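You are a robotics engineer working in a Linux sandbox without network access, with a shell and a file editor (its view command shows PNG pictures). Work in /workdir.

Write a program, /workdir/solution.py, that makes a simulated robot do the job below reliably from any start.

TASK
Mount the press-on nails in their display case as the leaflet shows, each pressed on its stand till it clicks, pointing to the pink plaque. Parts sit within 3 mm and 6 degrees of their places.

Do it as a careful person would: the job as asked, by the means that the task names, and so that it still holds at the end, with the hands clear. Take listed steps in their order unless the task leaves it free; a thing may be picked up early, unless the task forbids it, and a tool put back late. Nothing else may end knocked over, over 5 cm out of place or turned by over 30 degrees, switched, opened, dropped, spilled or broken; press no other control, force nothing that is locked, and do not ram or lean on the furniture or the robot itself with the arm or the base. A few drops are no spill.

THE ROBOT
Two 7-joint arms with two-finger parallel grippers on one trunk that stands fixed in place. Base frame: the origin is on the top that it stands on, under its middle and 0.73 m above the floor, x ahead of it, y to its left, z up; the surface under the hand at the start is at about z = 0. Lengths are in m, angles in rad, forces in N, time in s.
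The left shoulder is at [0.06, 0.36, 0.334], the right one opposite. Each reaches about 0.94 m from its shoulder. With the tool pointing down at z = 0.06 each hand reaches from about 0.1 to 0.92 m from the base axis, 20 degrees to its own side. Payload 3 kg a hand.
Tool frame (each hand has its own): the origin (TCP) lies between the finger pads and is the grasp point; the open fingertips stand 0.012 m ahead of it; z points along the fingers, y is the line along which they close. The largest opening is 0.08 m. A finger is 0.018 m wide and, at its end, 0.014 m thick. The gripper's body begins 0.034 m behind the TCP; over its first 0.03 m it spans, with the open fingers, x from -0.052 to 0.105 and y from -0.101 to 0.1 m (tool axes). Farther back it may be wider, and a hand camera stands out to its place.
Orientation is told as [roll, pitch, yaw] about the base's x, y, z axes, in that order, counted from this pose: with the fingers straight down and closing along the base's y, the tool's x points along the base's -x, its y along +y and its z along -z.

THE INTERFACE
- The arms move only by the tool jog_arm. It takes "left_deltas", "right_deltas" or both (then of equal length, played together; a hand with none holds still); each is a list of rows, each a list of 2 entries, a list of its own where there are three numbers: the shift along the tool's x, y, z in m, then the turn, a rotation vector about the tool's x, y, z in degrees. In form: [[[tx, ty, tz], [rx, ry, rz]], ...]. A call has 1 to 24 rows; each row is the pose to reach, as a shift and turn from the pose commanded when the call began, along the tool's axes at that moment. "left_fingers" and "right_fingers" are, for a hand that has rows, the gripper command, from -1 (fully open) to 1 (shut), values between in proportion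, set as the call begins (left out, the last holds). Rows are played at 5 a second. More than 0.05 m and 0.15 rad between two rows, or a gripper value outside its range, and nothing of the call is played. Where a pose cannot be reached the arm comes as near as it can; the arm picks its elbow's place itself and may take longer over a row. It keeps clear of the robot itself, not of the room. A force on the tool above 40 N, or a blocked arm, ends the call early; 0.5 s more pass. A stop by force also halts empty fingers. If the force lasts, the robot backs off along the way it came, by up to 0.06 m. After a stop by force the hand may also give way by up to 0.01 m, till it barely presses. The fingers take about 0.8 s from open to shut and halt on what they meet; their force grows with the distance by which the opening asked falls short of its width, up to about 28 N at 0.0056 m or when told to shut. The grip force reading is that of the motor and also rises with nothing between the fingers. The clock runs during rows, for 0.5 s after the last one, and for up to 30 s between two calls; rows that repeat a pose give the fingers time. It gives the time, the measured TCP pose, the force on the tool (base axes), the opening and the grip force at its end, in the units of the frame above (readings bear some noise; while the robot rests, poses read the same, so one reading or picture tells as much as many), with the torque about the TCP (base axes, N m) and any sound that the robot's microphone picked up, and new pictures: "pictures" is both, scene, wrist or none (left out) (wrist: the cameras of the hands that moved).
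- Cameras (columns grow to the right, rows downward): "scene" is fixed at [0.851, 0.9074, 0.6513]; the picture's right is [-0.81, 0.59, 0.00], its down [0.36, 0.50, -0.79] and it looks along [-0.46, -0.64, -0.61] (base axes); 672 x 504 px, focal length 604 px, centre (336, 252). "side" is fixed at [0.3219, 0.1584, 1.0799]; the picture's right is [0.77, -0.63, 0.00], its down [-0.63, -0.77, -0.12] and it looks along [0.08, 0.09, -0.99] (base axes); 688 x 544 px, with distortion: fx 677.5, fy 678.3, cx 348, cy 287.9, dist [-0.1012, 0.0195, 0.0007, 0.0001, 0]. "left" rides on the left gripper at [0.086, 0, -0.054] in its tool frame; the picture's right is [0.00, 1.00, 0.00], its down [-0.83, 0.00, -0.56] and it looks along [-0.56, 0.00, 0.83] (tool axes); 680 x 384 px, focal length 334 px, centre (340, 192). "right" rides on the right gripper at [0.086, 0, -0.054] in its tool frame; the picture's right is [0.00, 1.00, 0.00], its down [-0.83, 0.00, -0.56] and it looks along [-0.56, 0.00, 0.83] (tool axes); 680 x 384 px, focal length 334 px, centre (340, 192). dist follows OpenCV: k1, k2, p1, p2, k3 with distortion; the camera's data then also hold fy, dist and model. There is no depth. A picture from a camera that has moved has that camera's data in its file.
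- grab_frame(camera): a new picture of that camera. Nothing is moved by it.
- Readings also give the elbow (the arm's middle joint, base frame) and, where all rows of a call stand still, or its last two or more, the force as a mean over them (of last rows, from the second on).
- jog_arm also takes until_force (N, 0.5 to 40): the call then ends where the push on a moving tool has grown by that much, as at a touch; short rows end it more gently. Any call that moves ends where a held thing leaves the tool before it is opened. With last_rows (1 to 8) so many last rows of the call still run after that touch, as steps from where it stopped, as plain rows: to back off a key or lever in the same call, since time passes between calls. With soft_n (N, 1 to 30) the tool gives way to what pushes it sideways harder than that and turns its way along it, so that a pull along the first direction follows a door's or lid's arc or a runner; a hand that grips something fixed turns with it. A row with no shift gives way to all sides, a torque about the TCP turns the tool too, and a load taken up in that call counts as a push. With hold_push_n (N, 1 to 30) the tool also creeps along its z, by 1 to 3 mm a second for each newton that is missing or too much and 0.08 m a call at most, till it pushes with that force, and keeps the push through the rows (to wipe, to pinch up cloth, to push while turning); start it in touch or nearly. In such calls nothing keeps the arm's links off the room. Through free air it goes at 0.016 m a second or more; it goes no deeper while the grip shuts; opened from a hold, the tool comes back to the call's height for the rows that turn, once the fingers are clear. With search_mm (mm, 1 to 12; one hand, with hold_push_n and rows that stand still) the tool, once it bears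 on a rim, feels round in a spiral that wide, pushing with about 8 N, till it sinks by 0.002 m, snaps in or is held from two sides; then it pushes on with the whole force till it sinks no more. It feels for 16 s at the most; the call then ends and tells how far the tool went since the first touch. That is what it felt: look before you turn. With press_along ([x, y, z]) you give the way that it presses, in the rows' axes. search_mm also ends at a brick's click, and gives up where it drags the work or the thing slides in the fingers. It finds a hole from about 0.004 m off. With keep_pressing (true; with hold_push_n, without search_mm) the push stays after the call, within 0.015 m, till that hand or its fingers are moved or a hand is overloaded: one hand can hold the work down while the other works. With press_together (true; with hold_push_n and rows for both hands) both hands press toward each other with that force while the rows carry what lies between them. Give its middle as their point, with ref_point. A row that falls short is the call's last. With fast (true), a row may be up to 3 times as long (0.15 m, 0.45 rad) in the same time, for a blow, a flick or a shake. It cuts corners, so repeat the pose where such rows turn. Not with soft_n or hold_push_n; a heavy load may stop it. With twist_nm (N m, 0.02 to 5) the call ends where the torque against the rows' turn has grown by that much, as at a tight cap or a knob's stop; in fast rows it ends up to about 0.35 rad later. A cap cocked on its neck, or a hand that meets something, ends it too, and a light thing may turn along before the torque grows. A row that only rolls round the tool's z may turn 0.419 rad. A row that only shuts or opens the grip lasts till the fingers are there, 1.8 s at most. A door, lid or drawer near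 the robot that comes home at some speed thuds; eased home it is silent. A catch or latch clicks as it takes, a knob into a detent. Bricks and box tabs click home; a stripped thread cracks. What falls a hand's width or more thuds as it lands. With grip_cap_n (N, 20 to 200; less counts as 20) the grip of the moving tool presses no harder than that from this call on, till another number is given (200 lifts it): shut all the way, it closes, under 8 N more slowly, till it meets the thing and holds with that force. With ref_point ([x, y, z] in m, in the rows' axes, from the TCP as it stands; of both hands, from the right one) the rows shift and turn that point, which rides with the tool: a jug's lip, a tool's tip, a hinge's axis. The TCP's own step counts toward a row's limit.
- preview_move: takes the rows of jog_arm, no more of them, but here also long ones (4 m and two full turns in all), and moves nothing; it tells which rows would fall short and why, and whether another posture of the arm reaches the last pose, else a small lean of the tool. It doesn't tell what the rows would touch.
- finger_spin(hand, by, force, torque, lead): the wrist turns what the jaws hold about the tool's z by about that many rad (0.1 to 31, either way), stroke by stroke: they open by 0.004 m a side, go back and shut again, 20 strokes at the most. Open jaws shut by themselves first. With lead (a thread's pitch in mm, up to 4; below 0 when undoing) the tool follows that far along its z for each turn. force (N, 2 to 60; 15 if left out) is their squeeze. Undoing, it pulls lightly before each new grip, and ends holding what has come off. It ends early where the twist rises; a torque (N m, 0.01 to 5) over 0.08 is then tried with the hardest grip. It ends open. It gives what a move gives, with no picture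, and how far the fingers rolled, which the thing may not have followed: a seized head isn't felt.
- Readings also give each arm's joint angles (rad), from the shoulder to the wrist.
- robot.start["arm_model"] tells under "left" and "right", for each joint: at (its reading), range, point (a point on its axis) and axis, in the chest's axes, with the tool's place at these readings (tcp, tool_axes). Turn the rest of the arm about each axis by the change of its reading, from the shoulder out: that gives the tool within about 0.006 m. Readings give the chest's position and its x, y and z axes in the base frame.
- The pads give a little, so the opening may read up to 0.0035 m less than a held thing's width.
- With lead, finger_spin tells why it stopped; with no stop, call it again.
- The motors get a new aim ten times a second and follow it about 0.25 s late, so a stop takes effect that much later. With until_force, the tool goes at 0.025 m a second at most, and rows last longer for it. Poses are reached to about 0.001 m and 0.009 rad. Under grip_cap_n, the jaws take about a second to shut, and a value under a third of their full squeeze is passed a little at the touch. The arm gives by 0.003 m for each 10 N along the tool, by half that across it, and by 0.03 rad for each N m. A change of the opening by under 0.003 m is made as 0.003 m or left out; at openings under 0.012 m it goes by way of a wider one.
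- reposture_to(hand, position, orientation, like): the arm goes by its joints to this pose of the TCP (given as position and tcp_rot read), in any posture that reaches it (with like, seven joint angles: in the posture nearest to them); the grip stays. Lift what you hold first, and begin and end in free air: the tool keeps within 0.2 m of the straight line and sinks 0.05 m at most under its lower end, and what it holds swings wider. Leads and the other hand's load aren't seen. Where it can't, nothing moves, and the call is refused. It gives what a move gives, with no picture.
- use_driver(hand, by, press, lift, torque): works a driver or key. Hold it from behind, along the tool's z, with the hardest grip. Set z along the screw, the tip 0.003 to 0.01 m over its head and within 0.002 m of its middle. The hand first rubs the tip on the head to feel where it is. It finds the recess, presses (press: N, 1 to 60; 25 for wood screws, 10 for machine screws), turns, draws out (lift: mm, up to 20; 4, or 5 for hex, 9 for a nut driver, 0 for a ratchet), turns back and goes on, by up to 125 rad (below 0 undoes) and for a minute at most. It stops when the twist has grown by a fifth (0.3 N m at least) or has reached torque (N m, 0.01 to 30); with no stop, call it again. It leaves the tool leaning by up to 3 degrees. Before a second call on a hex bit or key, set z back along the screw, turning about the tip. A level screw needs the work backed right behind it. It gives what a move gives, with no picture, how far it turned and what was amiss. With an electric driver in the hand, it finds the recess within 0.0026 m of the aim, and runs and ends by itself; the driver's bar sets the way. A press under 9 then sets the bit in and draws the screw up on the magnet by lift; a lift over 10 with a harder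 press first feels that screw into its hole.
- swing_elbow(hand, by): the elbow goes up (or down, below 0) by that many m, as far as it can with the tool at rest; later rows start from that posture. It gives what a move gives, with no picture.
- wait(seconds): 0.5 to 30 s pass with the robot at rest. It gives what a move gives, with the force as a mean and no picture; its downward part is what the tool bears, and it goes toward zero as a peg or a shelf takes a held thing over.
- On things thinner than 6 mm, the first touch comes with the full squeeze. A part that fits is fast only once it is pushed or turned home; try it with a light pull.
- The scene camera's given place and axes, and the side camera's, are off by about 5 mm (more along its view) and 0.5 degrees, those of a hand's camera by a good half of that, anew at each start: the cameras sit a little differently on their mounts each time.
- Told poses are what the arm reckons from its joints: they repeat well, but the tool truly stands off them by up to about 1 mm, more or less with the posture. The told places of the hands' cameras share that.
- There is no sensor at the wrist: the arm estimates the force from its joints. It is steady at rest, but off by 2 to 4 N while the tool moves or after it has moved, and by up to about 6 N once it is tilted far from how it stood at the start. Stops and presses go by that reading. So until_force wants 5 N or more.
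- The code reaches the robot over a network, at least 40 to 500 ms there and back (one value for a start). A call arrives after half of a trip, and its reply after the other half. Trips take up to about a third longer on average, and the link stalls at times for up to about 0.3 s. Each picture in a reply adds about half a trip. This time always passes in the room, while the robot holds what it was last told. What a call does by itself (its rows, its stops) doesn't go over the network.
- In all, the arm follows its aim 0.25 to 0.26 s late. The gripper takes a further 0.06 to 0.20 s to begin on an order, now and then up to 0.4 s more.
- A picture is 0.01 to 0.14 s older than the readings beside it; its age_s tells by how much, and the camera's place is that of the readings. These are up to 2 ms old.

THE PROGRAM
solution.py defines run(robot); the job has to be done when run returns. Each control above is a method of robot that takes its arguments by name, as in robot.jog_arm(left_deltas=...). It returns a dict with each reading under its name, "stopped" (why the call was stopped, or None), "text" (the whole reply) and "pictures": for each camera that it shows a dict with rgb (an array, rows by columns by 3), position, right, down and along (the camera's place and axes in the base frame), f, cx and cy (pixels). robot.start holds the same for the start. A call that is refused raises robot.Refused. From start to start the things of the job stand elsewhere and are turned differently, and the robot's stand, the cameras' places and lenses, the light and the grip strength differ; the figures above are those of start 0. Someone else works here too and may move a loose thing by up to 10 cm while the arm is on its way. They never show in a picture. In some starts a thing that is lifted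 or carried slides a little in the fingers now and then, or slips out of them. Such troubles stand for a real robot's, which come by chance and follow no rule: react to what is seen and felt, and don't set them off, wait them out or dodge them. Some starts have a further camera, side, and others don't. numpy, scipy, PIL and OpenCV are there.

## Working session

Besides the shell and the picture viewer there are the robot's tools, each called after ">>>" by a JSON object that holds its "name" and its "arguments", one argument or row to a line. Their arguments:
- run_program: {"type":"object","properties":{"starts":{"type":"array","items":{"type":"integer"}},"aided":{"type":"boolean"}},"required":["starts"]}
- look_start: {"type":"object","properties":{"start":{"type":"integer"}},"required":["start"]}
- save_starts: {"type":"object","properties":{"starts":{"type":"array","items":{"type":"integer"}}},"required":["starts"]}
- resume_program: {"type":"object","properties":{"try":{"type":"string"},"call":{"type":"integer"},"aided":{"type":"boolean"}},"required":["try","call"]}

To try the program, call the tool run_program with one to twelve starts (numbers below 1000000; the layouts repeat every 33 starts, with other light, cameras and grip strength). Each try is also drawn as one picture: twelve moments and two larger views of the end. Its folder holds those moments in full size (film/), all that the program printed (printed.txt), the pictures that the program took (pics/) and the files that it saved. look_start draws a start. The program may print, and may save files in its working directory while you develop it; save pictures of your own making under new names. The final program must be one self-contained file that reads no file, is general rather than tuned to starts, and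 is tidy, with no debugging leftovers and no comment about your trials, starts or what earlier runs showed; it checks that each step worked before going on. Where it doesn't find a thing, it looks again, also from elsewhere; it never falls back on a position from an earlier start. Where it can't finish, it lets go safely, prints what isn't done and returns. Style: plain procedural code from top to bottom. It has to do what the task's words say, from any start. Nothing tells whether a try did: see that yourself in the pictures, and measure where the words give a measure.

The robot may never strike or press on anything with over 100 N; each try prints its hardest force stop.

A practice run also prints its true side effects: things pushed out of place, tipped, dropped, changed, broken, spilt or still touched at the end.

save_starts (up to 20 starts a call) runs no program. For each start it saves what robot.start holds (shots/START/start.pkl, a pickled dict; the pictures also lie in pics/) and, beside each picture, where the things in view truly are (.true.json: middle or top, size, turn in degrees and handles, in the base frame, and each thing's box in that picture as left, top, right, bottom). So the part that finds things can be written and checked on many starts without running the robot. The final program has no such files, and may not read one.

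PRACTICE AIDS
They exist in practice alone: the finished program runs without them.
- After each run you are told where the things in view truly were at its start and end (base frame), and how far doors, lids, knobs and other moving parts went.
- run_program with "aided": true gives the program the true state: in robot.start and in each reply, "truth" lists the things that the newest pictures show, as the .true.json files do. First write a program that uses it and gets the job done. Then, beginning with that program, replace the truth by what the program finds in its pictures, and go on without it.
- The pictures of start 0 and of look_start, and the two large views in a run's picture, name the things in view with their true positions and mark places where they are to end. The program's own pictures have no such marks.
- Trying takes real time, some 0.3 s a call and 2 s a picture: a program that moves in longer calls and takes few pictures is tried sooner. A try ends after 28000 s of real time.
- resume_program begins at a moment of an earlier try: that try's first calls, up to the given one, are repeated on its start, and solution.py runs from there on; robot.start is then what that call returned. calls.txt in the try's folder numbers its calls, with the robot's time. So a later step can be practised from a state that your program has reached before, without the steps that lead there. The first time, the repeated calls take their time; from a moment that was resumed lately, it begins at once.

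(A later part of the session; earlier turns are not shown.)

```bash
cd /workdir && cat src/e_see.py
```

```text
# ---------------------------------------------------------------- reading pictures

# A tint lies along a stretch of log(red / green), log(blue / green), and within a range of log brightness,
# all counted from the table top's: from, to, spread, darkest, lightest.
TINTS = {"table": ((-0.025, 0.008), (0.05, -0.02), 0.024, -1.0, 1.5),
         "cover": ((-0.08, 0.012), (-0.14, 0.015), 0.022, -0.8, 0.2),
         "white": ((-0.2, -0.04), (-0.15, -0.085), 0.028, -0.55, 1.5),
         "dark": ((-0.22, 0.02), (-0.1, -0.03), 0.07, -5, -0.9),
         "wood": ((0.0, -0.3), (0.12, -0.5), 0.05, -1.4, 1),
         "gold": ((0.1, -0.8), (0.3, -1.5), 0.13, -2, 1),
         "plaque": ((0.2, 0.08), (0.65, 0.38), 0.06, -1.4, 1),
         "red": ((0.7, -0.05), (2.2, 0.4), 0.13, -2.2, 1),
         "blue": ((-0.35, 0.35), (-1.2, 1.0), 0.12, -2, 1),
         "purple": ((0.0, 0.35), (0.5, 1.2), 0.09, -2, 1),
         "green": ((-0.45, -0.15), (-1.7, -0.5), 0.1, -2, 1)}


def tint_maps(rgb, hand):
    """For each tint, how likely each pixel is to have it."""
    red, green, blue = np.log(cv2.GaussianBlur(rgb, (0, 0), 0.8) + 4).transpose(2, 0, 1)
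    colour = np.stack([red - green, blue - green, (red + green + blue) / 3], -1)
    pink = (np.abs(colour[..., 0] + colour[..., 1] - 0.33) < 0.19) & (colour[..., 1] > -0.15) & (colour[..., 2] > 3.6)
    if pink.mean() > 0.06 and not is_held("cover"):
        state["table tint"][hand] = np.median(colour[pink], 0)
    colour -= state["table tint"][hand]
    likely = {}
    for tint, (start, end, spread, darkest, lightest) in TINTS.items():
        stretch = np.float32(end) - np.float32(start)
        off = colour[..., :2] - np.float32(start)
        off -= (off @ stretch / (stretch @ stretch)).clip(0, 1)[..., None] * stretch
        misfit = (off ** 2).sum(-1) / spread ** 2 + ((colour[..., 2].clip(darkest, lightest) - colour[..., 2]) / 0.12) ** 2
        likely[tint] = (1 + misfit / 6) ** -4
    total = sum(likely.values()) + 0.004
    likely["pale"] = likely["white"] + likely["dark"] * (colour[..., 2] + 1.6).clip(0, 0.5) * 2
    likely["rim"] = total * ((cv2.morphologyEx(colour[..., 1], cv2.MORPH_BLACKHAT, np.ones((15, 15))) - 0.04) / 0.08).clip(0, 1)
    return {tint: value / total for tint, value in likely.items()}


def project(view, points):
    """The pixels of some points; far outside the picture for those behind the camera."""
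    own = placed(inverse(view["camera"]), points)
    return view["centre"] + view["f"] * own[..., :2] / np.maximum(own[..., 2:], 0.01)


def sample(image, pixels):
    return cv2.remap(image, pixels.astype(np.float32), None, cv2.INTER_LINEAR)


def blank_out(view, points, margin=2):
    """Leave the part of a picture that these points span out of account."""
    ahead = points[placed(inverse(view["camera"]), points)[:, 2] > 0.012]
    if len(ahead) > 2:
        hull = cv2.convexHull(project(view, ahead).round().astype(np.int32))
        cv2.fillConvexPoly(view["open"], hull, 0)
        cv2.polylines(view["open"], [hull], True, 0, 2 * margin)


def make_view(picture, hand):
    """A hand's picture with its camera's pose, its tints and the part that the robot doesn't hide."""
    rgb, tool, width = picture["rgb"].astype(np.float32), tool_of(hand), width_of(hand)
    view = {"rgb": rgb, "tool": tool, "width": width, "camera": tool @ state["mount"][hand], "f": picture["f"],
            "centre": np.array([picture["cx"], picture["cy"]]) - 0.5, "tints": tint_maps(rgb, hand),
            "open": np.ones(rgb.shape[:2], np.float32)}
    for side in (1, -1):
        tip = box(0.0176, 0.0146, -0.0056, 0.012, side * (width / 2 + 0.0073))
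        root = np.vstack([box(0.021, 0.012, -0.0056, -0.0056, side * (width / 2 + 0.014)),
                          box(0.021, 0.016, -0.03, -0.03, side * (width / 2 + 0.02))])
        for points in (tip, root):
            blank_out(view, placed(tool, points))
    others = np.c_[arm_balls(OTHER[hand], joints_of(OTHER[hand])), ARM_BALLS[:, 4]]
    corners = np.vstack([rings((1, 0), (0.7, 0.7), (0.7, -0.7))[::2], [[0, 0, 1]]])
    for ball in np.vstack([TRUNK_BALLS, others]):
        blank_out(view, (ball[:3] + ball[3] * corners).clip((-9, -9, 0), 9))
    blank_out(view, MAST_FOOT)
    blank_out(view, MAST_PLATE)
    return view


def outline(view, shape, pose):
    """Points on the shape's plain outline: in its own axes, their outward directions in the picture, their parts."""
    hulls = []
    for _, points, _ in shape:
        pixels = project(view, placed(pose, points))
        corners = cv2.convexHull(pixels.astype(np.float32), returnPoints=False).ravel()
        corners = np.r_[corners, corners[0]]
        sides = np.diff(pixels[corners], axis=0)
        lengths = np.linalg.norm(sides, axis=1) + 1e-9
        hulls.append((points[corners], pixels[corners[:-1]], sides[:, ::-1] * (1, -1) / lengths[:, None], lengths))
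    found = []
    for index, ((tint, _, wall), (points, _, normals, lengths)) in enumerate(zip(shape, hulls)):
        run = np.r_[0, np.cumsum(lengths.clip(0, 100))]
        marks = np.arange(0.5, run[-1], 1 + run[-1] / 300)
        own = np.stack([np.interp(marks, run, points[:, i]) for i in range(3)], 1)
        outward = normals[np.searchsorted(run, marks) - 1]
        pixels = project(view, placed(pose, own))
        plain = ((project(view, placed(pose, own - (0, 0, wall))) - pixels) * outward).sum(1) < 1
        for other, (_, corners, sides, _) in enumerate(hulls):
            if other > index or (other < index and wall >= 0 and shape[other][0] == tint):
                plain &= (pixels @ sides.T - (corners * sides).sum(1)).max(1) > 1
        found.append(np.c_[own, outward, np.full(len(own), index), pixels][plain])
    found = np.vstack(found + [np.full(8, -9)])
    found = found[sample(view["open"], found[None, :, 6:])[0] > 0.99]
    return found[:, :3], found[:, 3:5], found[:, 5].astype(int)


def edges(view, shape, pose, reach):
    """How far outward from the shape's outline the picture's edges lie, in pixels, and how clear they are."""
    own, outward, parts = outline(view, shape, pose)
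    if not len(own):
        return own, outward, np.zeros(0), np.zeros(0), np.zeros(0)
    steps = np.arange(-reach - 2, reach + 2.1, 0.5)
    lines = project(view, placed(pose, own))[:, None] + steps[:, None] * outward[:, None]
    tinted = np.choose(parts[:, None], [sample(view["tints"][tint], lines) for tint, _, _ in shape])
    usable = sample(view["open"], lines)
    drop = (tinted[:, :-8] + tinted[:, 1:-7] - tinted[:, 7:-1] - tinted[:, 8:]) / 2
    agreeing = drop[:, 2 * reach].clip(0, 1)
    if reach > 2:
        drop = drop * usable[:, :-8] * usable[:, 8:] * (1 - 0.6 * (steps[4:-4] / reach) ** 2)
        drop = cv2.GaussianBlur(drop, (5, 1), 0)
        return own, outward, steps[4:-4][drop.argmax(1)], drop.max(1).clip(0, 1), agreeing
    colours = sample(view["rgb"], lines)
    contrast = colours[:, 3:5].mean(1) - colours[:, -5:-3].mean(1)
    slope = np.einsum("nsc,nc->ns", colours[:, 2:-4] - colours[:, 4:-2], contrast).clip(0) ** 2 + 1e-6
    clear = (np.linalg.norm(contrast, axis=1) / (colours.mean((1, 2)) + 10) / 0.5).clip(0, 1)
    return own, outward, slope @ steps[3:-3] / slope.sum(1), clear * (0.3 + 0.7 * agreeing), agreeing


def fit(views, shape, guess, spread, reaches=(12, 8, 5, 3, 3, 2, 2, 2)):
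    """Lay a shape on its edges in the pictures; spread is how far it may shift and turn in its own axes."""
    pose, spread = guess, np.array(spread) + 1e-7
    for reach in reaches:
        slopes, misses, weights = [], [], []
        for view in views:
            own, outward, miss, clear, _ = edges(view, view.get("shape", shape), pose, reach)
            pixels = project(view, placed(pose, own))
            slopes.append(np.stack([((project(view, placed(pose @ nudge(1e-5 * axis), own)) - pixels) * outward).sum(1)
                                    for axis in np.eye(6)], 1) / 1e-5)
            misses.append(miss)
            weights.append(clear)
        slopes, misses, weights = np.vstack(slopes) * spread, np.concatenate(misses), np.concatenate(weights)
        change, scale = np.zeros(6), reach
        for _ in range(8):
            trust = weights / (1 + ((misses - slopes @ change) / scale) ** 2) ** 2 / reach
            change = np.linalg.solve(slopes.T * trust @ slopes + np.eye(6),
                                     slopes.T * trust @ misses - between(guess, pose) / spread)
            scale = max(0.7 * scale, reach / 4)
        pose = pose @ nudge(change * spread)
    return pose


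def agreement(views, shape, pose):
    """The share of a shape's outline along which the pictures agree with it."""
    shares = np.concatenate([edges(view, view.get("shape", shape), pose, 2)[4] for view in views])
    return shares.sum() / (len(shares) + 8)


def calibrate(hand, views):
    """Find from the fingers how the hand's camera sits on its mount."""
    own = [dict(view, camera=state["mount"][hand], shape=finger_pads(view["width"]), open=np.ones_like(view["open"]))
           for view in views]
    back = [dict(view, camera=np.eye(4), shape=[part(tint, placed(inverse(view["camera"]), points))
                                               for tint, points, _ in view["shape"]]) for view in own]
    error = fit(back, None, np.eye(4), [0.003] * 3 + [0.004] * 3, (20, 12, 8, 5, 3, 3, 2, 2, 2))
    state["mount"][hand] = state["mount"][hand] @ inverse(error)
    return agreement(back, None, error)


def hiding(views, *names):
    """Copies of the views in which these things are left out of account."""
    copies = [dict(view, open=view["open"].copy()) for view in views]
    for view in copies:
        for name in set(names) & set(state["things"]):
            points = placed(state["things"][name], points_of(name))
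            blank_out(view, np.vstack([points, points * (1, 1, 0)]), 4)
    return copies


def stencils(shape, pose, cell):
    """For each tint of a shape: its lowest and highest level, and weights that answer to it in a picture from above."""
    parts = [(tint, placed(pose, points)) for tint, points, _ in shape]
    extent = max(np.linalg.norm(points[:, :2], axis=1).max() for _, points in parts)
    rim = int((0.005 + 0.08 * extent) / cell)
    middle = int(extent / cell) + rim + 1
    labels = np.full((2 * middle + 1,) * 2, -1, np.int32)
    tints = list(dict.fromkeys(tint for tint, _ in parts))
    for tint, points in parts:
        hull = cv2.convexHull(((points[:, :2] / cell + middle) * 16).round().astype(np.int32))
        cv2.fillConvexPoly(labels, hull, tints.index(tint), shift=4)
    found = {}
    for index, tint in enumerate(tints):
        inside = labels == index
        around = cv2.dilate(inside.astype(np.uint8), cv2.getStructuringElement(cv2.MORPH_ELLIPSE, (2 * rim + 1,) * 2)) > inside
        heights = next({points[:, 2].min(), points[:, 2].max()} for own, points in parts if own == tint)
        found[tint] = heights, (inside / inside.sum() - around / around.sum()) * math.sqrt(inside.sum())
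    total = sum(weights.clip(0).sum() for _, weights in found.values())
    return {tint: (heights, np.float32(weights / total)) for tint, (heights, weights) in found.items()}


def from_above(views, tint, grid):
    """How much of a tint the views show, on average, at each point of a level grid."""
    total, weight = 0, 0.05
    for view in views:
        pixels = project(view, grid)
        seen = sample(view["open"], pixels)
        total, weight = total + sample(view["tints"][tint], pixels) * seen, weight + seen
    return total / weight


def search(views, shape, posture, middle, radius, count=1):
    """The likeliest poses of a shape near a point, best first, with their scores; posture is how it rests."""
    extent = max(np.linalg.norm(placed(posture, points)[:, :2], axis=1).max() for _, points, _ in shape)
    cell = 0.005 if extent > 0.2 else 0.002
    marks = np.arange(-radius - extent, radius + extent, cell)
    grid = np.stack(np.meshgrid(middle[0] + marks, middle[1] + marks), -1)
    tinted = {tint: np.min([from_above(views, tint, np.insert(grid, 2, height, -1)) for height in heights], 0)
              for tint, (heights, _) in stencils(shape, posture, cell).items()}
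    yaws = np.linspace(0, 2 * math.pi, 1 if extent < 0.012 else 24 if extent < 0.05 else 72, endpoint=False)
    best, best_yaw = np.full(grid.shape[:2], -1.0), np.zeros(grid.shape[:2])
    for yaw in yaws:
        score = sum(cv2.filter2D(tinted[tint], -1, weights, borderType=cv2.BORDER_CONSTANT)
                    for tint, (_, weights) in stencils(shape, at(yaw=yaw) @ posture, cell).items())
        best_yaw[score > best] = yaw
        best = np.maximum(best, score)
    inward = grid @ state["inward"][:2]
    best[(np.linalg.norm(grid - middle[:2], axis=-1) > radius) | (inward < TABLE_EDGE) | (inward > WALL)] = -1
    found = []
    for _ in range(count):
        peak = np.unravel_index(best.argmax(), best.shape)
        found.append((at(*grid[peak], yaw=best_yaw[peak]) @ posture, best[peak]))
        best[np.linalg.norm(grid - grid[peak], axis=-1) < max(0.02, extent / 3)] = -1
    return found
```

```bash
cd /workdir && cat src/f_find.py; cat dev/dbg.py dev/build.py dev/lg.sh dev/pv.py dev/rv.py
```

```text
# ---------------------------------------------------------------- finding things

def look(hand):
    return make_view(act("grab_frame", camera=hand)["pictures"][hand], hand)


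def view_from(hand, target, distance, leans=(0.59, 0.4, 0.2), yaws=np.arange(0, 6.2, math.pi / 6)):
    """Look at a point from the handiest posture; gives a list with that view, or an empty one."""
    held = state["held"]
    planes, options = solids(without(state["things"], held and held["name"])), []
    for yaw in yaws:
        for rank, lean in enumerate(leans):
            tool = at(*target, yaw, lean) @ DOWNWARD @ at(*-placed(CAMERA, (0, 0, distance)))
            if ball_gap([tool], carried_balls(hand), planes) > 0.02:
                options += [(cost + 0.4 * rank + 0.15 * np.linalg.norm(joints - joints_of(hand)), joints)
                            for joints, cost in zip(*usable_postures(hand, tool, planes))]
    if not options:
        return []
    travel(hand, min(options, key=lambda option: option[0])[1])
    return [look(hand)]


def learn_camera(hand):
    """Look at the fingers at several openings, over the table."""
    for along in (0.65, 0.4, 0.15):
        if hand in state["calibrated"] or state["held"]:
            return
        views = view_from(hand, room_point(along * (1 if hand == state["near"] else 0.6), 0.05), 0.44)
        for opening in (0.012, 0.03):
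            set_fingers(hand, opening)
            views.append(look(hand))
        state["mount"][hand] = CAMERA
        if calibrate(hand, views) > 0.4:
            state["calibrated"].add(hand)
        set_fingers(hand, 0.08)


def looking_hand():
    """The hand to look with, its camera ready."""
    hand = state["held"]["hand"] if state["held"] else state["near"]
    learn_camera(hand)
    return hand


def looks_of(name):
    """A thing's shape as it shows close up: the cover's rim, a stand down to its hole, the base with what is in it."""
    if name == "cover":
        return COVER_RIM
    if name in STANDS and name in state["placed"]:
        return [part("gold", rings((0.011, 0.0075)))] + shape_of(name)[1:]
    if name != "base":
        return shape_of(name)
    inside = without(state["placed"], "cover")
    holes = [hole for index, hole in enumerate(shape_of(name)[3:]) if stand_in(index) is None]
    return shape_of(name)[:3] + holes + [part(tint, placed(place, points)) for other, place in inside.items()
                                         for tint, points, _ in looks_of(other)]


def stand_in(index):
    """The stand that is seated in a hole."""
    return next((name for name, place in state["placed"].items() if name in STANDS and apart(place, seat(index)) < 0.01), None)


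def note(name, pose):
    """Take down where a thing is; what is set in the base goes with it."""
    state["things"][name] = pose
    if name == "base":
        state["things"].update({other: pose @ place for other, place in state["placed"].items()})


def play_of(name, pose, shift):
    """How far a resting thing may be from where it is thought to be, as shifts and turns in its own axes."""
    if name in STANDS:
        return [shift, shift, 0.0005, 0, 0, 0] if is_upright(pose) else [0.001, shift, shift, 40 * shift, 0.05, 0]
    if name in NAILS:
        tilt = 0.005 if is_on_rib(pose) else 0.03
        return [shift, shift, 0.0005, tilt, tilt, 30 * shift]
    return [shift, shift, 0.0005, 0.002, 0.002, 5 * shift]


def rivals(name, pose):
    """The poses for which this one is easily taken."""
    if name in NAILS and not is_on_rib(pose):
        return turned(pose, 2) + turned(pose @ at(pitch=math.pi), 2)
    return turned(pose, 2 if name in ("leaflet", *NAILS) else 1)


def guesses(name, views, middle, radius):
    """The likely poses of a thing near a point, in all the ways in which it may rest."""
    things, fell = state["things"], name in state["last seen"]
    shape = shape_of(name) if name == "cover" else looks_of(name)
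    rests = [at(z=ON_RIB if name in NAILS else 0)]
    if name in NAILS and fell:
        rests += [at(z=0.003), at(z=0.071)]
    if name in STANDS and fell:
        rests += [LYING, at(z=0.016) @ LYING]
    found = [(score, pose, rest) for rest in rests for pose, score in search(views, shape, rest, middle, radius, 1 + fell)]
    log("guesses", name, ["%.2f" % entry[0] for entry in found])
    ground = solids({other: things[other] for other in ("leaflet", "base", "rack", "cover") if other in things})
    poses = []
    for score, pose, rest in found:
        if score > max(0.18, 0.7 * max(entry[0] for entry in found)):
            if name in NAILS and not fell or is_on_rib(pose):
                poses.append(pose)
            if fell and name in NAILS + STANDS:
                floor = floor_under(placed(pose, (0, 0, 0.015 * (name in STANDS))) + (0, 0, 0.04), ground)
                poses.append(at(z=floor + (0.003 if name in NAILS else 0 if is_upright(pose) else LYING[2, 3]) - pose[2, 3]) @ pose)
            elif name not in NAILS:
                poses += turned(pose, 2 if name == "base" else 1)
    return poses


def uncluttered(name, views):
    """The views without the things that could be taken for this one or that hide it."""
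    others = ["leaflet"] + (["base"] if name == "cover" else [*STANDS] if name in STANDS else [])
    others += [other for other in NAILS + STANDS if is_held(other)]
    return hiding(views, *(other for other in others if other != name))


def best_fit(name, views, shape, poses, shift, reaches):
    """Fit a thing from several poses and their rivals; gives the best agreement and its pose."""
    fits = [fit(views, shape, guess, play_of(name, guess, shift), reaches) for pose in poses for guess in rivals(name, pose)]
    log("fits", name, ["%.2f" % agreement(views, shape, pose) for pose in fits])
    return max(((agreement(views, shape, pose), pose) for pose in fits), key=lambda entry: entry[0], default=(0, None))


def find(name, views, middle, radius):
    """Look for a thing near a point in views from above."""
    views = uncluttered(name, views)
    if name in STANDS and name not in state["last seen"]:
        views = hiding(views, "rack")
    shift, reaches = (0.03, (60, 40, 40, 25, 25, 12, 8, 5, 3)) if name == "leaflet" else (0.006, (12, 8, 5, 3, 3))
    shape = shape_of(name) if name == "cover" else looks_of(name)
    share, pose = best_fit(name, views, shape, guesses(name, views, middle, radius), shift, reaches)
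    if share > (0.08 if name == "cover" else 0.2):
        note(name, pose)
        before = state["last seen"].get(name, pose)
        state["home"][name] = pose @ inverse(before) @ state["home"].get(name, before)
        log("found", name, error=(name, pose))


def missing():
    return [name for name in ("leaflet", "base", "rack", "cover", *STANDS, *NAILS) if name not in state["things"]]


def survey(hand, offset):
    """Look over the whole table for the things whose places aren't known."""
    things, views = state["things"], []
    for along, inward in ((0.68, -0.07), (0.68, 0.18), (0.4, 0.18), (0.12, 0.18), (0.12, -0.07), (0.4, -0.07)):
        views += view_from(hand, room_point(along + offset[0], inward + offset[1]), 0.44)
    if "leaflet" not in things:
        facing = math.atan2(state["inward"][1], state["inward"][0]) + np.array([0, -0.3, 0.3])
        views += view_from(hand, room_point(0.45 + offset[0], 0.42, 0.1), 0.5, (0, -0.2, 0.2), facing)
    for name in missing():
        if name == "leaflet":
            find(name, views, room_point(0.45, 0.45), 0.25)
        elif name not in NAILS or name in state["last seen"]:
            find(name, views, room_point(0.42, 0.08), 0.56)
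        elif "rack" in things:
            find(name, views, things["rack"][:3, 3], 0.09)


def find_missing():
    """Look for what isn't known: round the place where it was last seen, then everywhere and from other sides."""
    for name in missing():
        if name in state["last seen"] and name not in state["things"]:
            middle = state["last seen"][name][:3, 3] * (1, 1, 0)
            views = views_round(middle, 0.3)
            if views:
                find(name, views, middle, 0.2)
    for offset in ((0, 0), (0.1, -0.07), (-0.1, 0.05)):
        if missing():
            survey(looking_hand(), offset)
    if missing():
        raise Trouble("can't find the " + ", ".join(missing()))


def confirm(name, views):
    """Fit a thing anew to one close view or two; raises Trouble if it isn't there."""
    views, guess, shape = uncluttered(name, views), state["things"][name], looks_of(name)
    shift, reaches = 0.004 / len(views), (20, 12, 8, 5, 3, 3, 2, 2, 2)[2 * len(views) - 2:]
    share, pose = best_fit(name, views, shape, [guess], shift, reaches)
    if name == "base" and len(views) == 1:
        rival_share, rival = best_fit(name, views, shape, [guess @ at(PITCH), guess @ at(-PITCH)], shift, reaches)
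        pose = rival if rival_share > share + 0.12 else pose
    share = agreement(views[-1:], shape[2:] if name == "cover" and len(views) > 1 else shape, pose)
    log("confirm", name, "agreement %.2f" % share, "moved", between(guess, pose), error=(name, pose))
    if share < (0.15 if is_held("cover") or "cover" in state["placed"] else 0.28):
        if name in NAILS and is_on_rib(guess):
            forget("rack")
        forget(name)
        raise Trouble(f"the {name} isn't where it was")
    note(name, pose)
    return pose


def check_hold(view):
    """See how the held thing sits between the fingers, where it may have slid or swung."""
    held = state["held"]
    name, guess = held["name"], view["tool"] @ inverse(held["as taken"])
    play = ([0.0003, 0.0002, 0.003, 0.005, 0.005, 0] if name in STANDS else
            [0.0003, 0.0008, 0.002, 0.02, 0.01, 0.05] if name in NAILS else [0.003, 0.0003, 0.003, 0.002, 0.05, 0.005])
    fits = [fit([view], looks_of(name), at(z=-sunk) @ guess, play, (10, 6, 4, 3, 2, 2, 2)) for sunk in (0, 0.005)]
    shares = [agreement([view], looks_of(name), pose) for pose in fits]
    pose = fits[int(shares[1] > shares[0] + 0.03)]
    log("in hand", name, "agreement %.2f %.2f" % tuple(shares), "moved", between(guess, pose), error=(name, pose))
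    if max(shares) > 0.25:
        held["hold"] = inverse(pose) @ view["tool"]
        state["things"][name] = pose
    elif name == "cover":
        held["misses"] += 1
        raise Trouble("the cover has shifted in the fingers")


def views_round(point, distance):
    """Two views of a point from above, from different sides."""
    hand = looking_hand()
    return [view for side in (1, -1) for view in view_from(hand, point + side * 0.2 * distance * state["along"], distance)]


def is_in_place(name, views):
    """Whether the pictures show a part where it was set."""
    expected = state["things"][name]
    pose = fit(views, looks_of(name), expected, [0.003, 0.003, 0.0003, 0.005, 0.005, 0.1 * (name not in STANDS)], (10, 6, 4, 3, 2, 2))
    share, off = agreement(views, looks_of(name), pose), between(expected, pose)
    log("placed", name, "agreement %.2f" % share, off, error=(name, expected))
    return share > 0.22 and np.linalg.norm(off[:2]) < 0.003 and abs(off[5]) < 0.1


def check_placed(name, views):
    """Make sure that a part sits in its place; in case of doubt, look again from close by."""
    if views and is_in_place(name, views):
        return
    views = views_round(state["things"][name][:3, 3], 0.2)
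    confirm("base", views)
    if not is_in_place(name, views):
        forget(name)
        raise Trouble(f"the {name} isn't in its place")


def inspect_base():
    """Make sure that everything that was set in the base is still there."""
    views = views_round(placed(state["things"]["base"], (0, 0, 0.03)), 0.26)
    confirm("base", views)
    for index, nail in enumerate(NAILS):
        if stand_in(index):
            check_placed(nail if nail in state["placed"] else stand_in(index), views)
    state["inspected"] = True


# ---- development only
import pickle, time, traceback
TRUE={'nail display base':'base','clear cover':'cover','leaflet':'leaflet','nail drying block':'rack'}
def short(t): return TRUE.get(t['name']) or (t['name'].split()[0] if 'tip' in t['name'] else 'stand' if t['name']=='nail stand' else t['name'])
class Logged:
    def __init__(s,r): s.r=r; s.start=r.start; s.Refused=r.Refused; s.n=0; s.pic=0; s.f=open('log.txt','w'); s.truth=r.start.get('truth') or []; s.views=[]
    def __getattr__(s,name):
        def f(**kw):
            s.n+=1
            a={k:((len(v),np.round(v[-1],4).tolist()) if k.endswith('deltas') else np.round(v,3).tolist() if isinstance(v,(list,float)) else v) for k,v in kw.items() if k not in('hand','orientation')}
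            try: r=getattr(s.r,name)(**kw)
            except s.Refused as e:
                print(s.n,name,a,'REFUSED',e,file=s.f,flush=True); raise
            h='left' if 'left' in str(kw) else 'right'
            extra=[l for l in r['text'].split('\n') if not l.startswith(('left_','left e','left j','right_','right e','right j','chest','time','stops so'))]
            if name=='grab_frame':
                s.pic+=1; print(s.n,'picture',s.pic,h,file=s.f,flush=True)
                if 'truth' in r: s.truth=r['truth']+[t for t in s.truth if t['name'] not in [u['name'] for u in r['truth']]]
                s.views.append(dict(n=s.n,hand=h,reading={k:v for k,v in state['reading'].items() if k not in('pictures','text','truth')},truth=r.get('truth'),**{k:pickle.loads(pickle.dumps(state[k])) for k in ('things','placed','held','mount','near','table tint')}))
                pickle.dump(s.views,open('views.pkl','wb'))
            else: print(s.n,name,h[0],a,'->',r.get('time'),r.get(h+'_position'),r.get(h+'_tcp_rot'),'F',r.get(h+'_wrist_force'),'w',r.get(h+'_width'),r.get(h+'_joint angles'),[e[:200] for e in extra],file=s.f,flush=True)
            return r
        return f
def fmt(a): return '[%.1f %.1f %.1f mm %.1f %.1f %.1f deg]'%(*a[:3]*1000,*np.degrees(a[3:])) if isinstance(a,np.ndarray) and a.shape==(6,) else np.round(a,4) if isinstance(a,(float,np.ndarray)) else a
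def log(*a,error=None):
    a=[fmt(x) for x in a]
    if error and getattr(state['robot'],'truth',None):
        name,pose=error; pts=placed(pose,points_of(name)); c=pose[:3,3] if name in NAILS else placed(pose,(points_of(name).min(0)+points_of(name).max(0))/2)
        ts=[t for t in state['robot'].truth if short(t)==name.split()[0]]
        if ts:
            t=min(ts,key=lambda t:np.linalg.norm(c-t['centre'])); d=1000*(c-t['centre'])
            a.append('| err %.1f %.1f %.1f yaw %.0f tilt %.0f true tilt %s'%(*d,0 if name in STANDS else math.degrees(wrap(yaw_of(pose)-math.radians(t['yaw']))),math.degrees(math.acos(min(pose[2,2],1))),t.get('tilt')))
    print('#',*a,file=state['robot'].f,flush=True)
_run=run
import builtins; _print=builtins.print
def print(*a,**k):
    if 'file' in k or str(a[0]).startswith(('Not done','calls','Trace','@')): _print(*a,**k)
def run(robot):
    t=time.time(); c=time.process_time(); r=Logged(robot)
    try: _run(r)
    except Exception: print(traceback.format_exc()[-700:]); print(traceback.format_exc(),file=r.f,flush=True)
    print('calls',r.n,'pics',r.pic,'real %.0f cpu %.0f'%(time.time()-t,time.process_time()-c))
# no arguments: the final program (log lines removed); "dbg ...": with logging
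import sys,glob,re
text=''.join(open(p).read() for p in sorted(glob.glob('/workdir/src/*.py')))
if 'dbg' not in sys.argv: text=''.join(l for l in text.splitlines(True) if not re.match(r'\s*log\(',l))
open('/workdir/solution.py','w').write(text+''.join(open('/workdir/dev/%s.py'%a).read() for a in sys.argv[1:]))
#!/bin/bash
# lg.sh run pattern before after [max] : compact log excerpt
grep -E -B${3:-0} -A${4:-0} -m${5:-99} "$2" runs/$1/log.txt | sed -E "s/'(left|right)_//g; s/jog_arm/jog/; s/reposture_to/rep/; s/; the commanded pose is now the measured one//; s/, /,/g; s/'like': \[[^]]*\]//; s/ w ([0-9.]+) \[[^]]*\]/ w \1/; s/'deltas': //; s/deltas': //" | cut -c1-${W:-260}
# pv.py run k... : crops around the hand of logged pictures (k = picture number as in the log)
from rv import *
r=Run(sys.argv[1]); ims=[]; Z=float(os.environ.get('Z',1.5)); B=[int(x) for x in os.environ.get('B','190,110,300,240').split(',')]
for k in map(int,sys.argv[2:]):
    v=r.view(k-1); th=state['things']; items=[(looks_of(n),th[n]) for n in th if n in os.environ.get('N','').split(',')]
    ims.append(draw(v,items,B,Z))
    if os.environ.get('T'): ims.append(cv2.resize(tint_pic(v)[B[1]:B[1]+B[3],B[0]:B[0]+B[2]],None,fx=Z,fy=Z))
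n=int(os.environ.get('C',3)); ims+=[0*ims[0]]*(-len(ims)%n)
cv2.imwrite('/tmp/v.png',np.vstack([np.hstack(ims[i:i+n]) for i in range(0,len(ims),n)]))
# replay of logged views
from off import *
import os
def log(*a,**k): pass
class Run:
    def __init__(s,name):
        s.d='/workdir/runs/'+name; s.recs=pickle.load(open(s.d+'/views.pkl','rb'))
        s.files=[f for f in sorted(glob.glob(s.d+'/pics/*.png')) if '/000_' not in f]; s.log=open(s.d+'/log.txt').read().split('\n')
        s.after={}; k=None
        for l in s.log:
            m=re.match(r'\d+ picture (\d+)',l)
            if m: k=int(m[1])-1; s.after[k]=[]
            elif l.startswith('#') and k is not None: s.after[k].append(l[2:])
    def load(s,k):
        r=s.recs[k]; setup([r]); state.update(pickle.loads(pickle.dumps({x:r[x] for x in ('things','placed','held','mount','table tint','reading')}))); state['last seen']={}
        return r
    def view(s,k):
        r=s.load(k); v=make_view(load_pic(s.files[k]),r['hand']); v['hand']=r['hand']; v['truth']=r['truth']; return v
    def where(s,pat): return [k for k,a in s.after.items() if any(re.search(pat,l) for l in a)]
def runs(pat): return [Run(os.path.basename(d)) for d in sorted(glob.glob('/workdir/runs/'+pat)) if os.path.exists(d+'/views.pkl')]
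def short(t): return TRUE.get(t['name']) or (t['name'].split()[0] if 'tip' in t['name'] else 'stand' if t['name']=='nail stand' else t['name'])
def truth_of(v,name,pose):
    c=pose[:3,3] if name in NAILS else placed(pose,(points_of(name).min(0)+points_of(name).max(0))/2)
    ts=[t for t in v['truth'] or [] if short(t)==name.split()[0]]
    if not ts: return None,None
    t=min(ts,key=lambda t:np.linalg.norm(c-t['centre'])); return t,1000*(c-t['centre'])
def in_tool(v,e):
    t=v['tool']; x=t[:2,0]/np.linalg.norm(t[:2,0]); return np.array([e[:2]@x,e[:2]@t[:2,1],e[2]])
```

```bash
cd /workdir && for s in 0 1 2 3 4 5 6 7 8 9 10 12; do echo "== $s"; grep TROUBLE runs/033_start$s/log.txt | cut -c11-130 | uniq -c | head -14; done
```

```text
== 0
      1 white nail the right hand fell short: out of reach
== 1
      1 cover the white isn't in its place
      1 white nail the white isn't where it was
     12 white nail the white is out of reach
== 2
     15 blue nail the right hand fell short: out of reach
== 3
      1 stand in hole 1 the stand 1 slipped out of the fingers
      1 stand in hole 2 the stand 4 slipped out of the fingers
      1 stand in hole 4 the stand 0 slipped out of the fingers
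      1 red nail the red nail didn't click
      1 red nail the stand 2 isn't in its place
      1 red nail the red slipped out of the fingers
     10 red nail the red is out of reach
== 4
      1 red nail the red nail didn't click
      1 red nail the stand 4 isn't in its place
      1 red nail the red slipped out of the fingers
     10 red nail the red is out of reach
== 5
      1 stand in hole 1 the stand 1 slipped out of the fingers
      1 stand in hole 1 the stand 1 isn't where it was
     12 stand in hole 1 the stand 1 is out of reach
== 6
     15 green nail the right hand fell short: out of reach
== 7
      4 stand in hole 3 the right hand fell short: stopped in row 8 (right hand): the force on the tool changed by as much as wa
      1 stand in hole 3 the stand 3 slipped out of the fingers
     10 stand in hole 3 the stand 3 is out of reach
== 8
      5 stand in hole 5 the left hand fell short: out of reach
      1 stand in hole 5 the stand 0 slipped out of the fingers
      7 stand in hole 5 the stand 0 is out of reach
== 9
      1 white nail the white nail didn't click
      7 white nail the right hand fell short: stopped in row 4 (right hand): the force on the tool changed by as much as was ask
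      1 white nail the right hand fell short: stopped in row 4 (right hand): the force on the tool passed its limit at 40 N (the
      6 white nail the right hand fell short: stopped in row 4 (right hand): the force on the tool changed by as much as was ask
== 10
      1 stand in hole 3 the stand 3 slipped out of the fingers
      1 cover the white isn't in its place
     14 white nail the white is out of reach
== 12
      1 white nail the white nail didn't click
```

```bash
cd /workdir && W=330 dev/lg.sh 033_start2 "TROUBLE.*fell short" 8 8 1
```

```text
183 rep r {'position': [0.362,-0.258,0.145],} -> 354.1 [0.3625,-0.2588,0.1451] [0.01,0.372,-2.662] F [-0.7,-0.4,-0.5] w 0.0125 []
184 rep r {'position': [0.258,-0.247,0.148],} -> 355.8 [0.2578,-0.2478,0.1482] [-0.007,0.304,-1.718] F [-0.7,0.8,-0.5] w 0.0125 []
185 picture 46 right
# in hand blue agreement 0.57 0.54 moved [-0.1 0.1 0.2 mm -0.1 -0.0 -0.3 deg] | err 0.3 -0.7 -0.3 yaw 0 tilt 0 true tilt 2
# fits base ['0.72']
# fits base ['0.44','0.38']
# confirm base agreement 0.72 moved [-0.1 0.2 -0.5 mm 0.0 0.1 -0.0 deg] | err 0.5 -0.7 5.6 yaw 0 tilt 0 true tilt 0
186 jog r {(6,[[-0.0199,0.0003,0.0625],[0.0072,-0.1092,-0.2378]]),'until_force': 12} -> 359.3 [0.258,-0.2472,0.104] [-0.005,0.304,-1.72] F [-2.5,0.3,1.2] w 0.0125 ['right hand out of reach,approached as far as the arm can: row 4 (row 4: joint 4 at its end (1 is at the shoulder); short by 0.007 m and 0.0 rad)']
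# TROUBLE blue nail the right hand fell short: out of reach
187 jog r {(2,[[0.0048,-0.0001,-0.0153],[0.0,0.0,0.0]])} -> 360.4 [0.2578,-0.2474,0.1207] [-0.005,0.304,-1.719] F [-1.6,0.2,-0.8] w 0.0125 []
# carry cost 10.7
188 rep r {'position': [0.258,-0.247,0.147],} -> 361.9 [0.2578,-0.2478,0.1481] [-0.005,0.304,-1.717] F [-1.7,1.5,-2.0] w 0.0125 []
189 picture 47 right
# in hand blue agreement 0.57 0.54 moved [-0.1 0.1 0.2 mm -0.1 -0.0 -0.3 deg] | err 0.3 -0.7 0.6 yaw -1 tilt 0 true tilt 2
# fits base ['0.74']
# fits base ['0.44','0.37']
# confirm base agreement 0.74 moved [0.0 -0.1 -0.1 mm -0.0 0.0 -0.0 deg] | err 0.5 -0.6 5.5 yaw 0 tilt 0 true tilt 0
```

```bash
cd /workdir && grep -E "^(183|184|186|187) " runs/033_start2/log.txt | cut -c1-420; echo; grep -B3 -m1 "TROUBLE.*fell short" runs/033_start6/log.txt | cut -c1-520;  grep -B8 -m1 "TROUBLE.*fell short" runs/033_start6/log.txt | grep repos | cut -c1-520; echo; grep -B3 -m1 "TROUBLE.*fell short" runs/033_start8/log.txt | cut -c1-520; grep -B8 -m1 "TROUBLE.*fell short" runs/033_start8/log.txt | grep repos | cut -c1-520; echo;  grep -B1 -m1 "TROUBLE.*fell short" runs/033_start0/log.txt | cut -c1-520; grep -B8 -m1 "TROUBLE.*fell short" runs/033_start0/log.txt | grep repos | cut -c1-520; grep -h "out of reach" runs/0[23]*/log.txt | grep -o "(row [0-9]*: [^;]*" | cut -d: -f2 | sort | uniq -c
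```

```text
183 reposture_to r {'position': [0.362, -0.258, 0.145], 'like': [0.075, -0.127, -0.125, 2.874, -1.949, -0.171, -1.693]} -> 354.1 [0.3625, -0.2588, 0.1451] [0.01, 0.372, -2.662] F [-0.7, -0.4, -0.5] w 0.0125 [0.075, -0.122, -0.124, 2.864, -1.976, -0.175, -1.663] []
184 reposture_to r {'position': [0.258, -0.247, 0.148], 'like': [0.215, -0.135, -0.216, 2.891, -2.442, -0.434, -2.068]} -> 355.8 [0.2578, -0.2478, 0.1482] [-0.007, 0.304, -1.718] F [-0.7, 0.8, -0.5] w 0.0125 [0.113, -0.133, -0.122, 2.894, -2.423, -0.442, -2.096] []
186 jog_arm r {'right_deltas': (6, [[-0.0199, 0.0003, 0.0625], [0.0072, -0.1092, -0.2378]]), 'until_force': 12} -> 359.3 [0.258, -0.2472, 0.104] [-0.005, 0.304, -1.72] F [-2.5, 0.3, 1.2] w 0.0125 [0.11, 0.014, -0.251, 3.012, -1.93, -0.328, -2.758] ['right hand out of reach, approached as far as the arm can: row 4 (row 4: joint 4 at its end (1 is at the shoulder); short by 0.007 m and 0.0 rad)']
187 jog_arm r {'right_deltas': (2, [[0.0048, -0.0001, -0.0153], [0.0, 0.0, 0.0]])} -> 360.4 [0.2578, -0.2474, 0.1207] [-0.005, 0.304, -1.719] F [-1.6, 0.2, -0.8] w 0.0125 [0.134, -0.04, -0.22, 2.951, -2.185, -0.363, -2.431] []

# fits base ['0.28', '0.32']
# confirm base agreement 0.62 moved [0.0 0.1 -0.3 mm -0.0 -0.0 0.2 deg] | err 1.1 0.3 6.7 yaw 1 tilt 0 true tilt 0
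315 jog_arm r {'right_deltas': (6, [[-0.0105, 0.0003, 0.0649], [0.0345, 0.1941, -0.0734]]), 'until_force': 12} -> 625.2 [0.2317, 0.2734, 0.1168] [-0.007, 0.16, -1.753] F [1.9, 0.5, 0.5] w 0.0116 [1.262, 0.552, 0.042, 1.93, -0.002, 0.501, -3.232] ["right hand out of reach, approached as far as the arm can: row 4 (row 4: the arm would meet the robot's body; short by 0.017 m and 0.0 rad)"]
# TROUBLE green nail the right hand fell short: out of reach
312 reposture_to r {'position': [0.25, 0.151, 0.116], 'like': [1.235, 0.339, -0.019, 2.243, 0.002, 0.56, -2.006]} -> 618.8 [0.2503, 0.1509, 0.1162] [0.002, 0.009, -3.067] F [1.6, 0.0, 0.0] w 0.0116 [1.182, 0.339, 0.033, 2.243, -0.035, 0.559, -1.974] []
313 reposture_to r {'position': [0.232, 0.274, 0.15], 'like': [1.336, 0.489, -0.033, 1.927, 0.059, 0.571, -3.268]} -> 621.5 [0.2314, 0.2738, 0.1504] [0.0, 0.157, -1.759] F [1.4, 1.0, -0.6] w 0.0116 [1.283, 0.489, 0.024, 1.929, 0.002, 0.567, -3.222] []

# fits stand 0 ['0.59']
# confirm stand 0 agreement 0.59 moved [0.4 1.4 -0.1 mm 0.0 -0.0 -0.0 deg] | err 0.3 -0.2 0.9 yaw 0 tilt 0 true tilt 0
126 jog_arm l {'left_deltas': (5, [[0.0236, 0.0014, 0.0498], [-0.0, -0.0, 0.0]])} -> 218.6 [0.1137, -0.2446, 0.0929] [0.0, -0.452, -1.571] F [1.9, -1.2, 1.3] w 0.034 [1.419, 0.508, 0.115, 2.262, 0.356, -0.082, -0.426] ["left hand out of reach, approached as far as the arm can: row 2 (row 2: the arm would meet the robot's body; short by 0.008 m and 0.0 rad)"]
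# TROUBLE stand in hole 5 the left hand fell short: out of reach
122 reposture_to l {'position': [0.275, -0.146, 0.111], 'like': [1.23, 0.362, -0.051, 2.225, -0.091, 0.555, 1.133]} -> 213.2 [0.2752, -0.1453, 0.1107] [0.031, -0.057, -0.127] F [-0.3, -0.4, 0.8] w 0.0192 [1.246, 0.361, -0.068, 2.227, -0.077, 0.555, 1.122] []
123 reposture_to l {'position': [0.113, -0.245, 0.115], 'like': [1.456, 0.449, 0.078, 2.275, 0.364, -0.032, -0.418]} -> 216.1 [0.1129, -0.2447, 0.1145] [0.0, -0.454, -1.572] F [0.0, -2.5, -0.4] w 0.0192 [1.449, 0.449, 0.086, 2.278, 0.36, -0.038, -0.417] []

235 jog_arm r {'right_deltas': (6, [[0.0114, -0.0002, 0.069], [-0.1346, -0.022, -0.8862]])} -> 387.6 [0.0884, 0.2301, 0.113] [0.002, -0.149, 2.307] F [-0.4, -0.5, -0.7] w 0.0235 [1.494, 0.426, 0.021, 2.142, 0.211, 0.482, -0.977] ["right hand out of reach, approached as far as the arm can: row 1 (row 1: the arm would meet the robot's body; short by 0.007 m and 0.0 rad)"]
# TROUBLE white nail the right hand fell short: out of reach
230 reposture_to r {'position': [0.375, 0.239, 0.115], 'like': [0.646, 0.758, 0.554, 1.65, -0.637, 0.931, -1.395]} -> 382.5 [0.3757, 0.2392, 0.1148] [0.038, 0.122, 2.889] F [-0.8, 1.1, -1.4] w 0.0207 [0.646, 0.757, 0.553, 1.651, -0.637, 0.927, -1.398] []
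231 reposture_to r {'position': [0.207, 0.176, 0.118], 'like': [1.35, 0.358, -0.041, 2.204, -0.029, 0.58, -1.111]} -> 384.4 [0.2072, 0.1757, 0.1184] [-0.016, 0.028, 2.443] F [1.3, 0.2, -0.4] w 0.0207 [1.302, 0.358, 0.003, 2.204, -0.059, 0.578, -1.087] []
232 reposture_to r {'position': [0.088, 0.23, 0.121], 'like': [1.477, 0.406, 0.036, 2.146, 0.197, 0.493, -0.968]} -> 385.5 [0.0882, 0.2301, 0.1209] [0.002, -0.147, 2.305] F [-0.1, 0.4, -0.3] w 0.0207 [1.499, 0.408, 0.016, 2.143, 0.209, 0.497, -0.974] []
     15  joint 4 at its end (1 is at the shoulder)
      4  the arm would meet the other arm
     39  the arm would meet the robot's body
```

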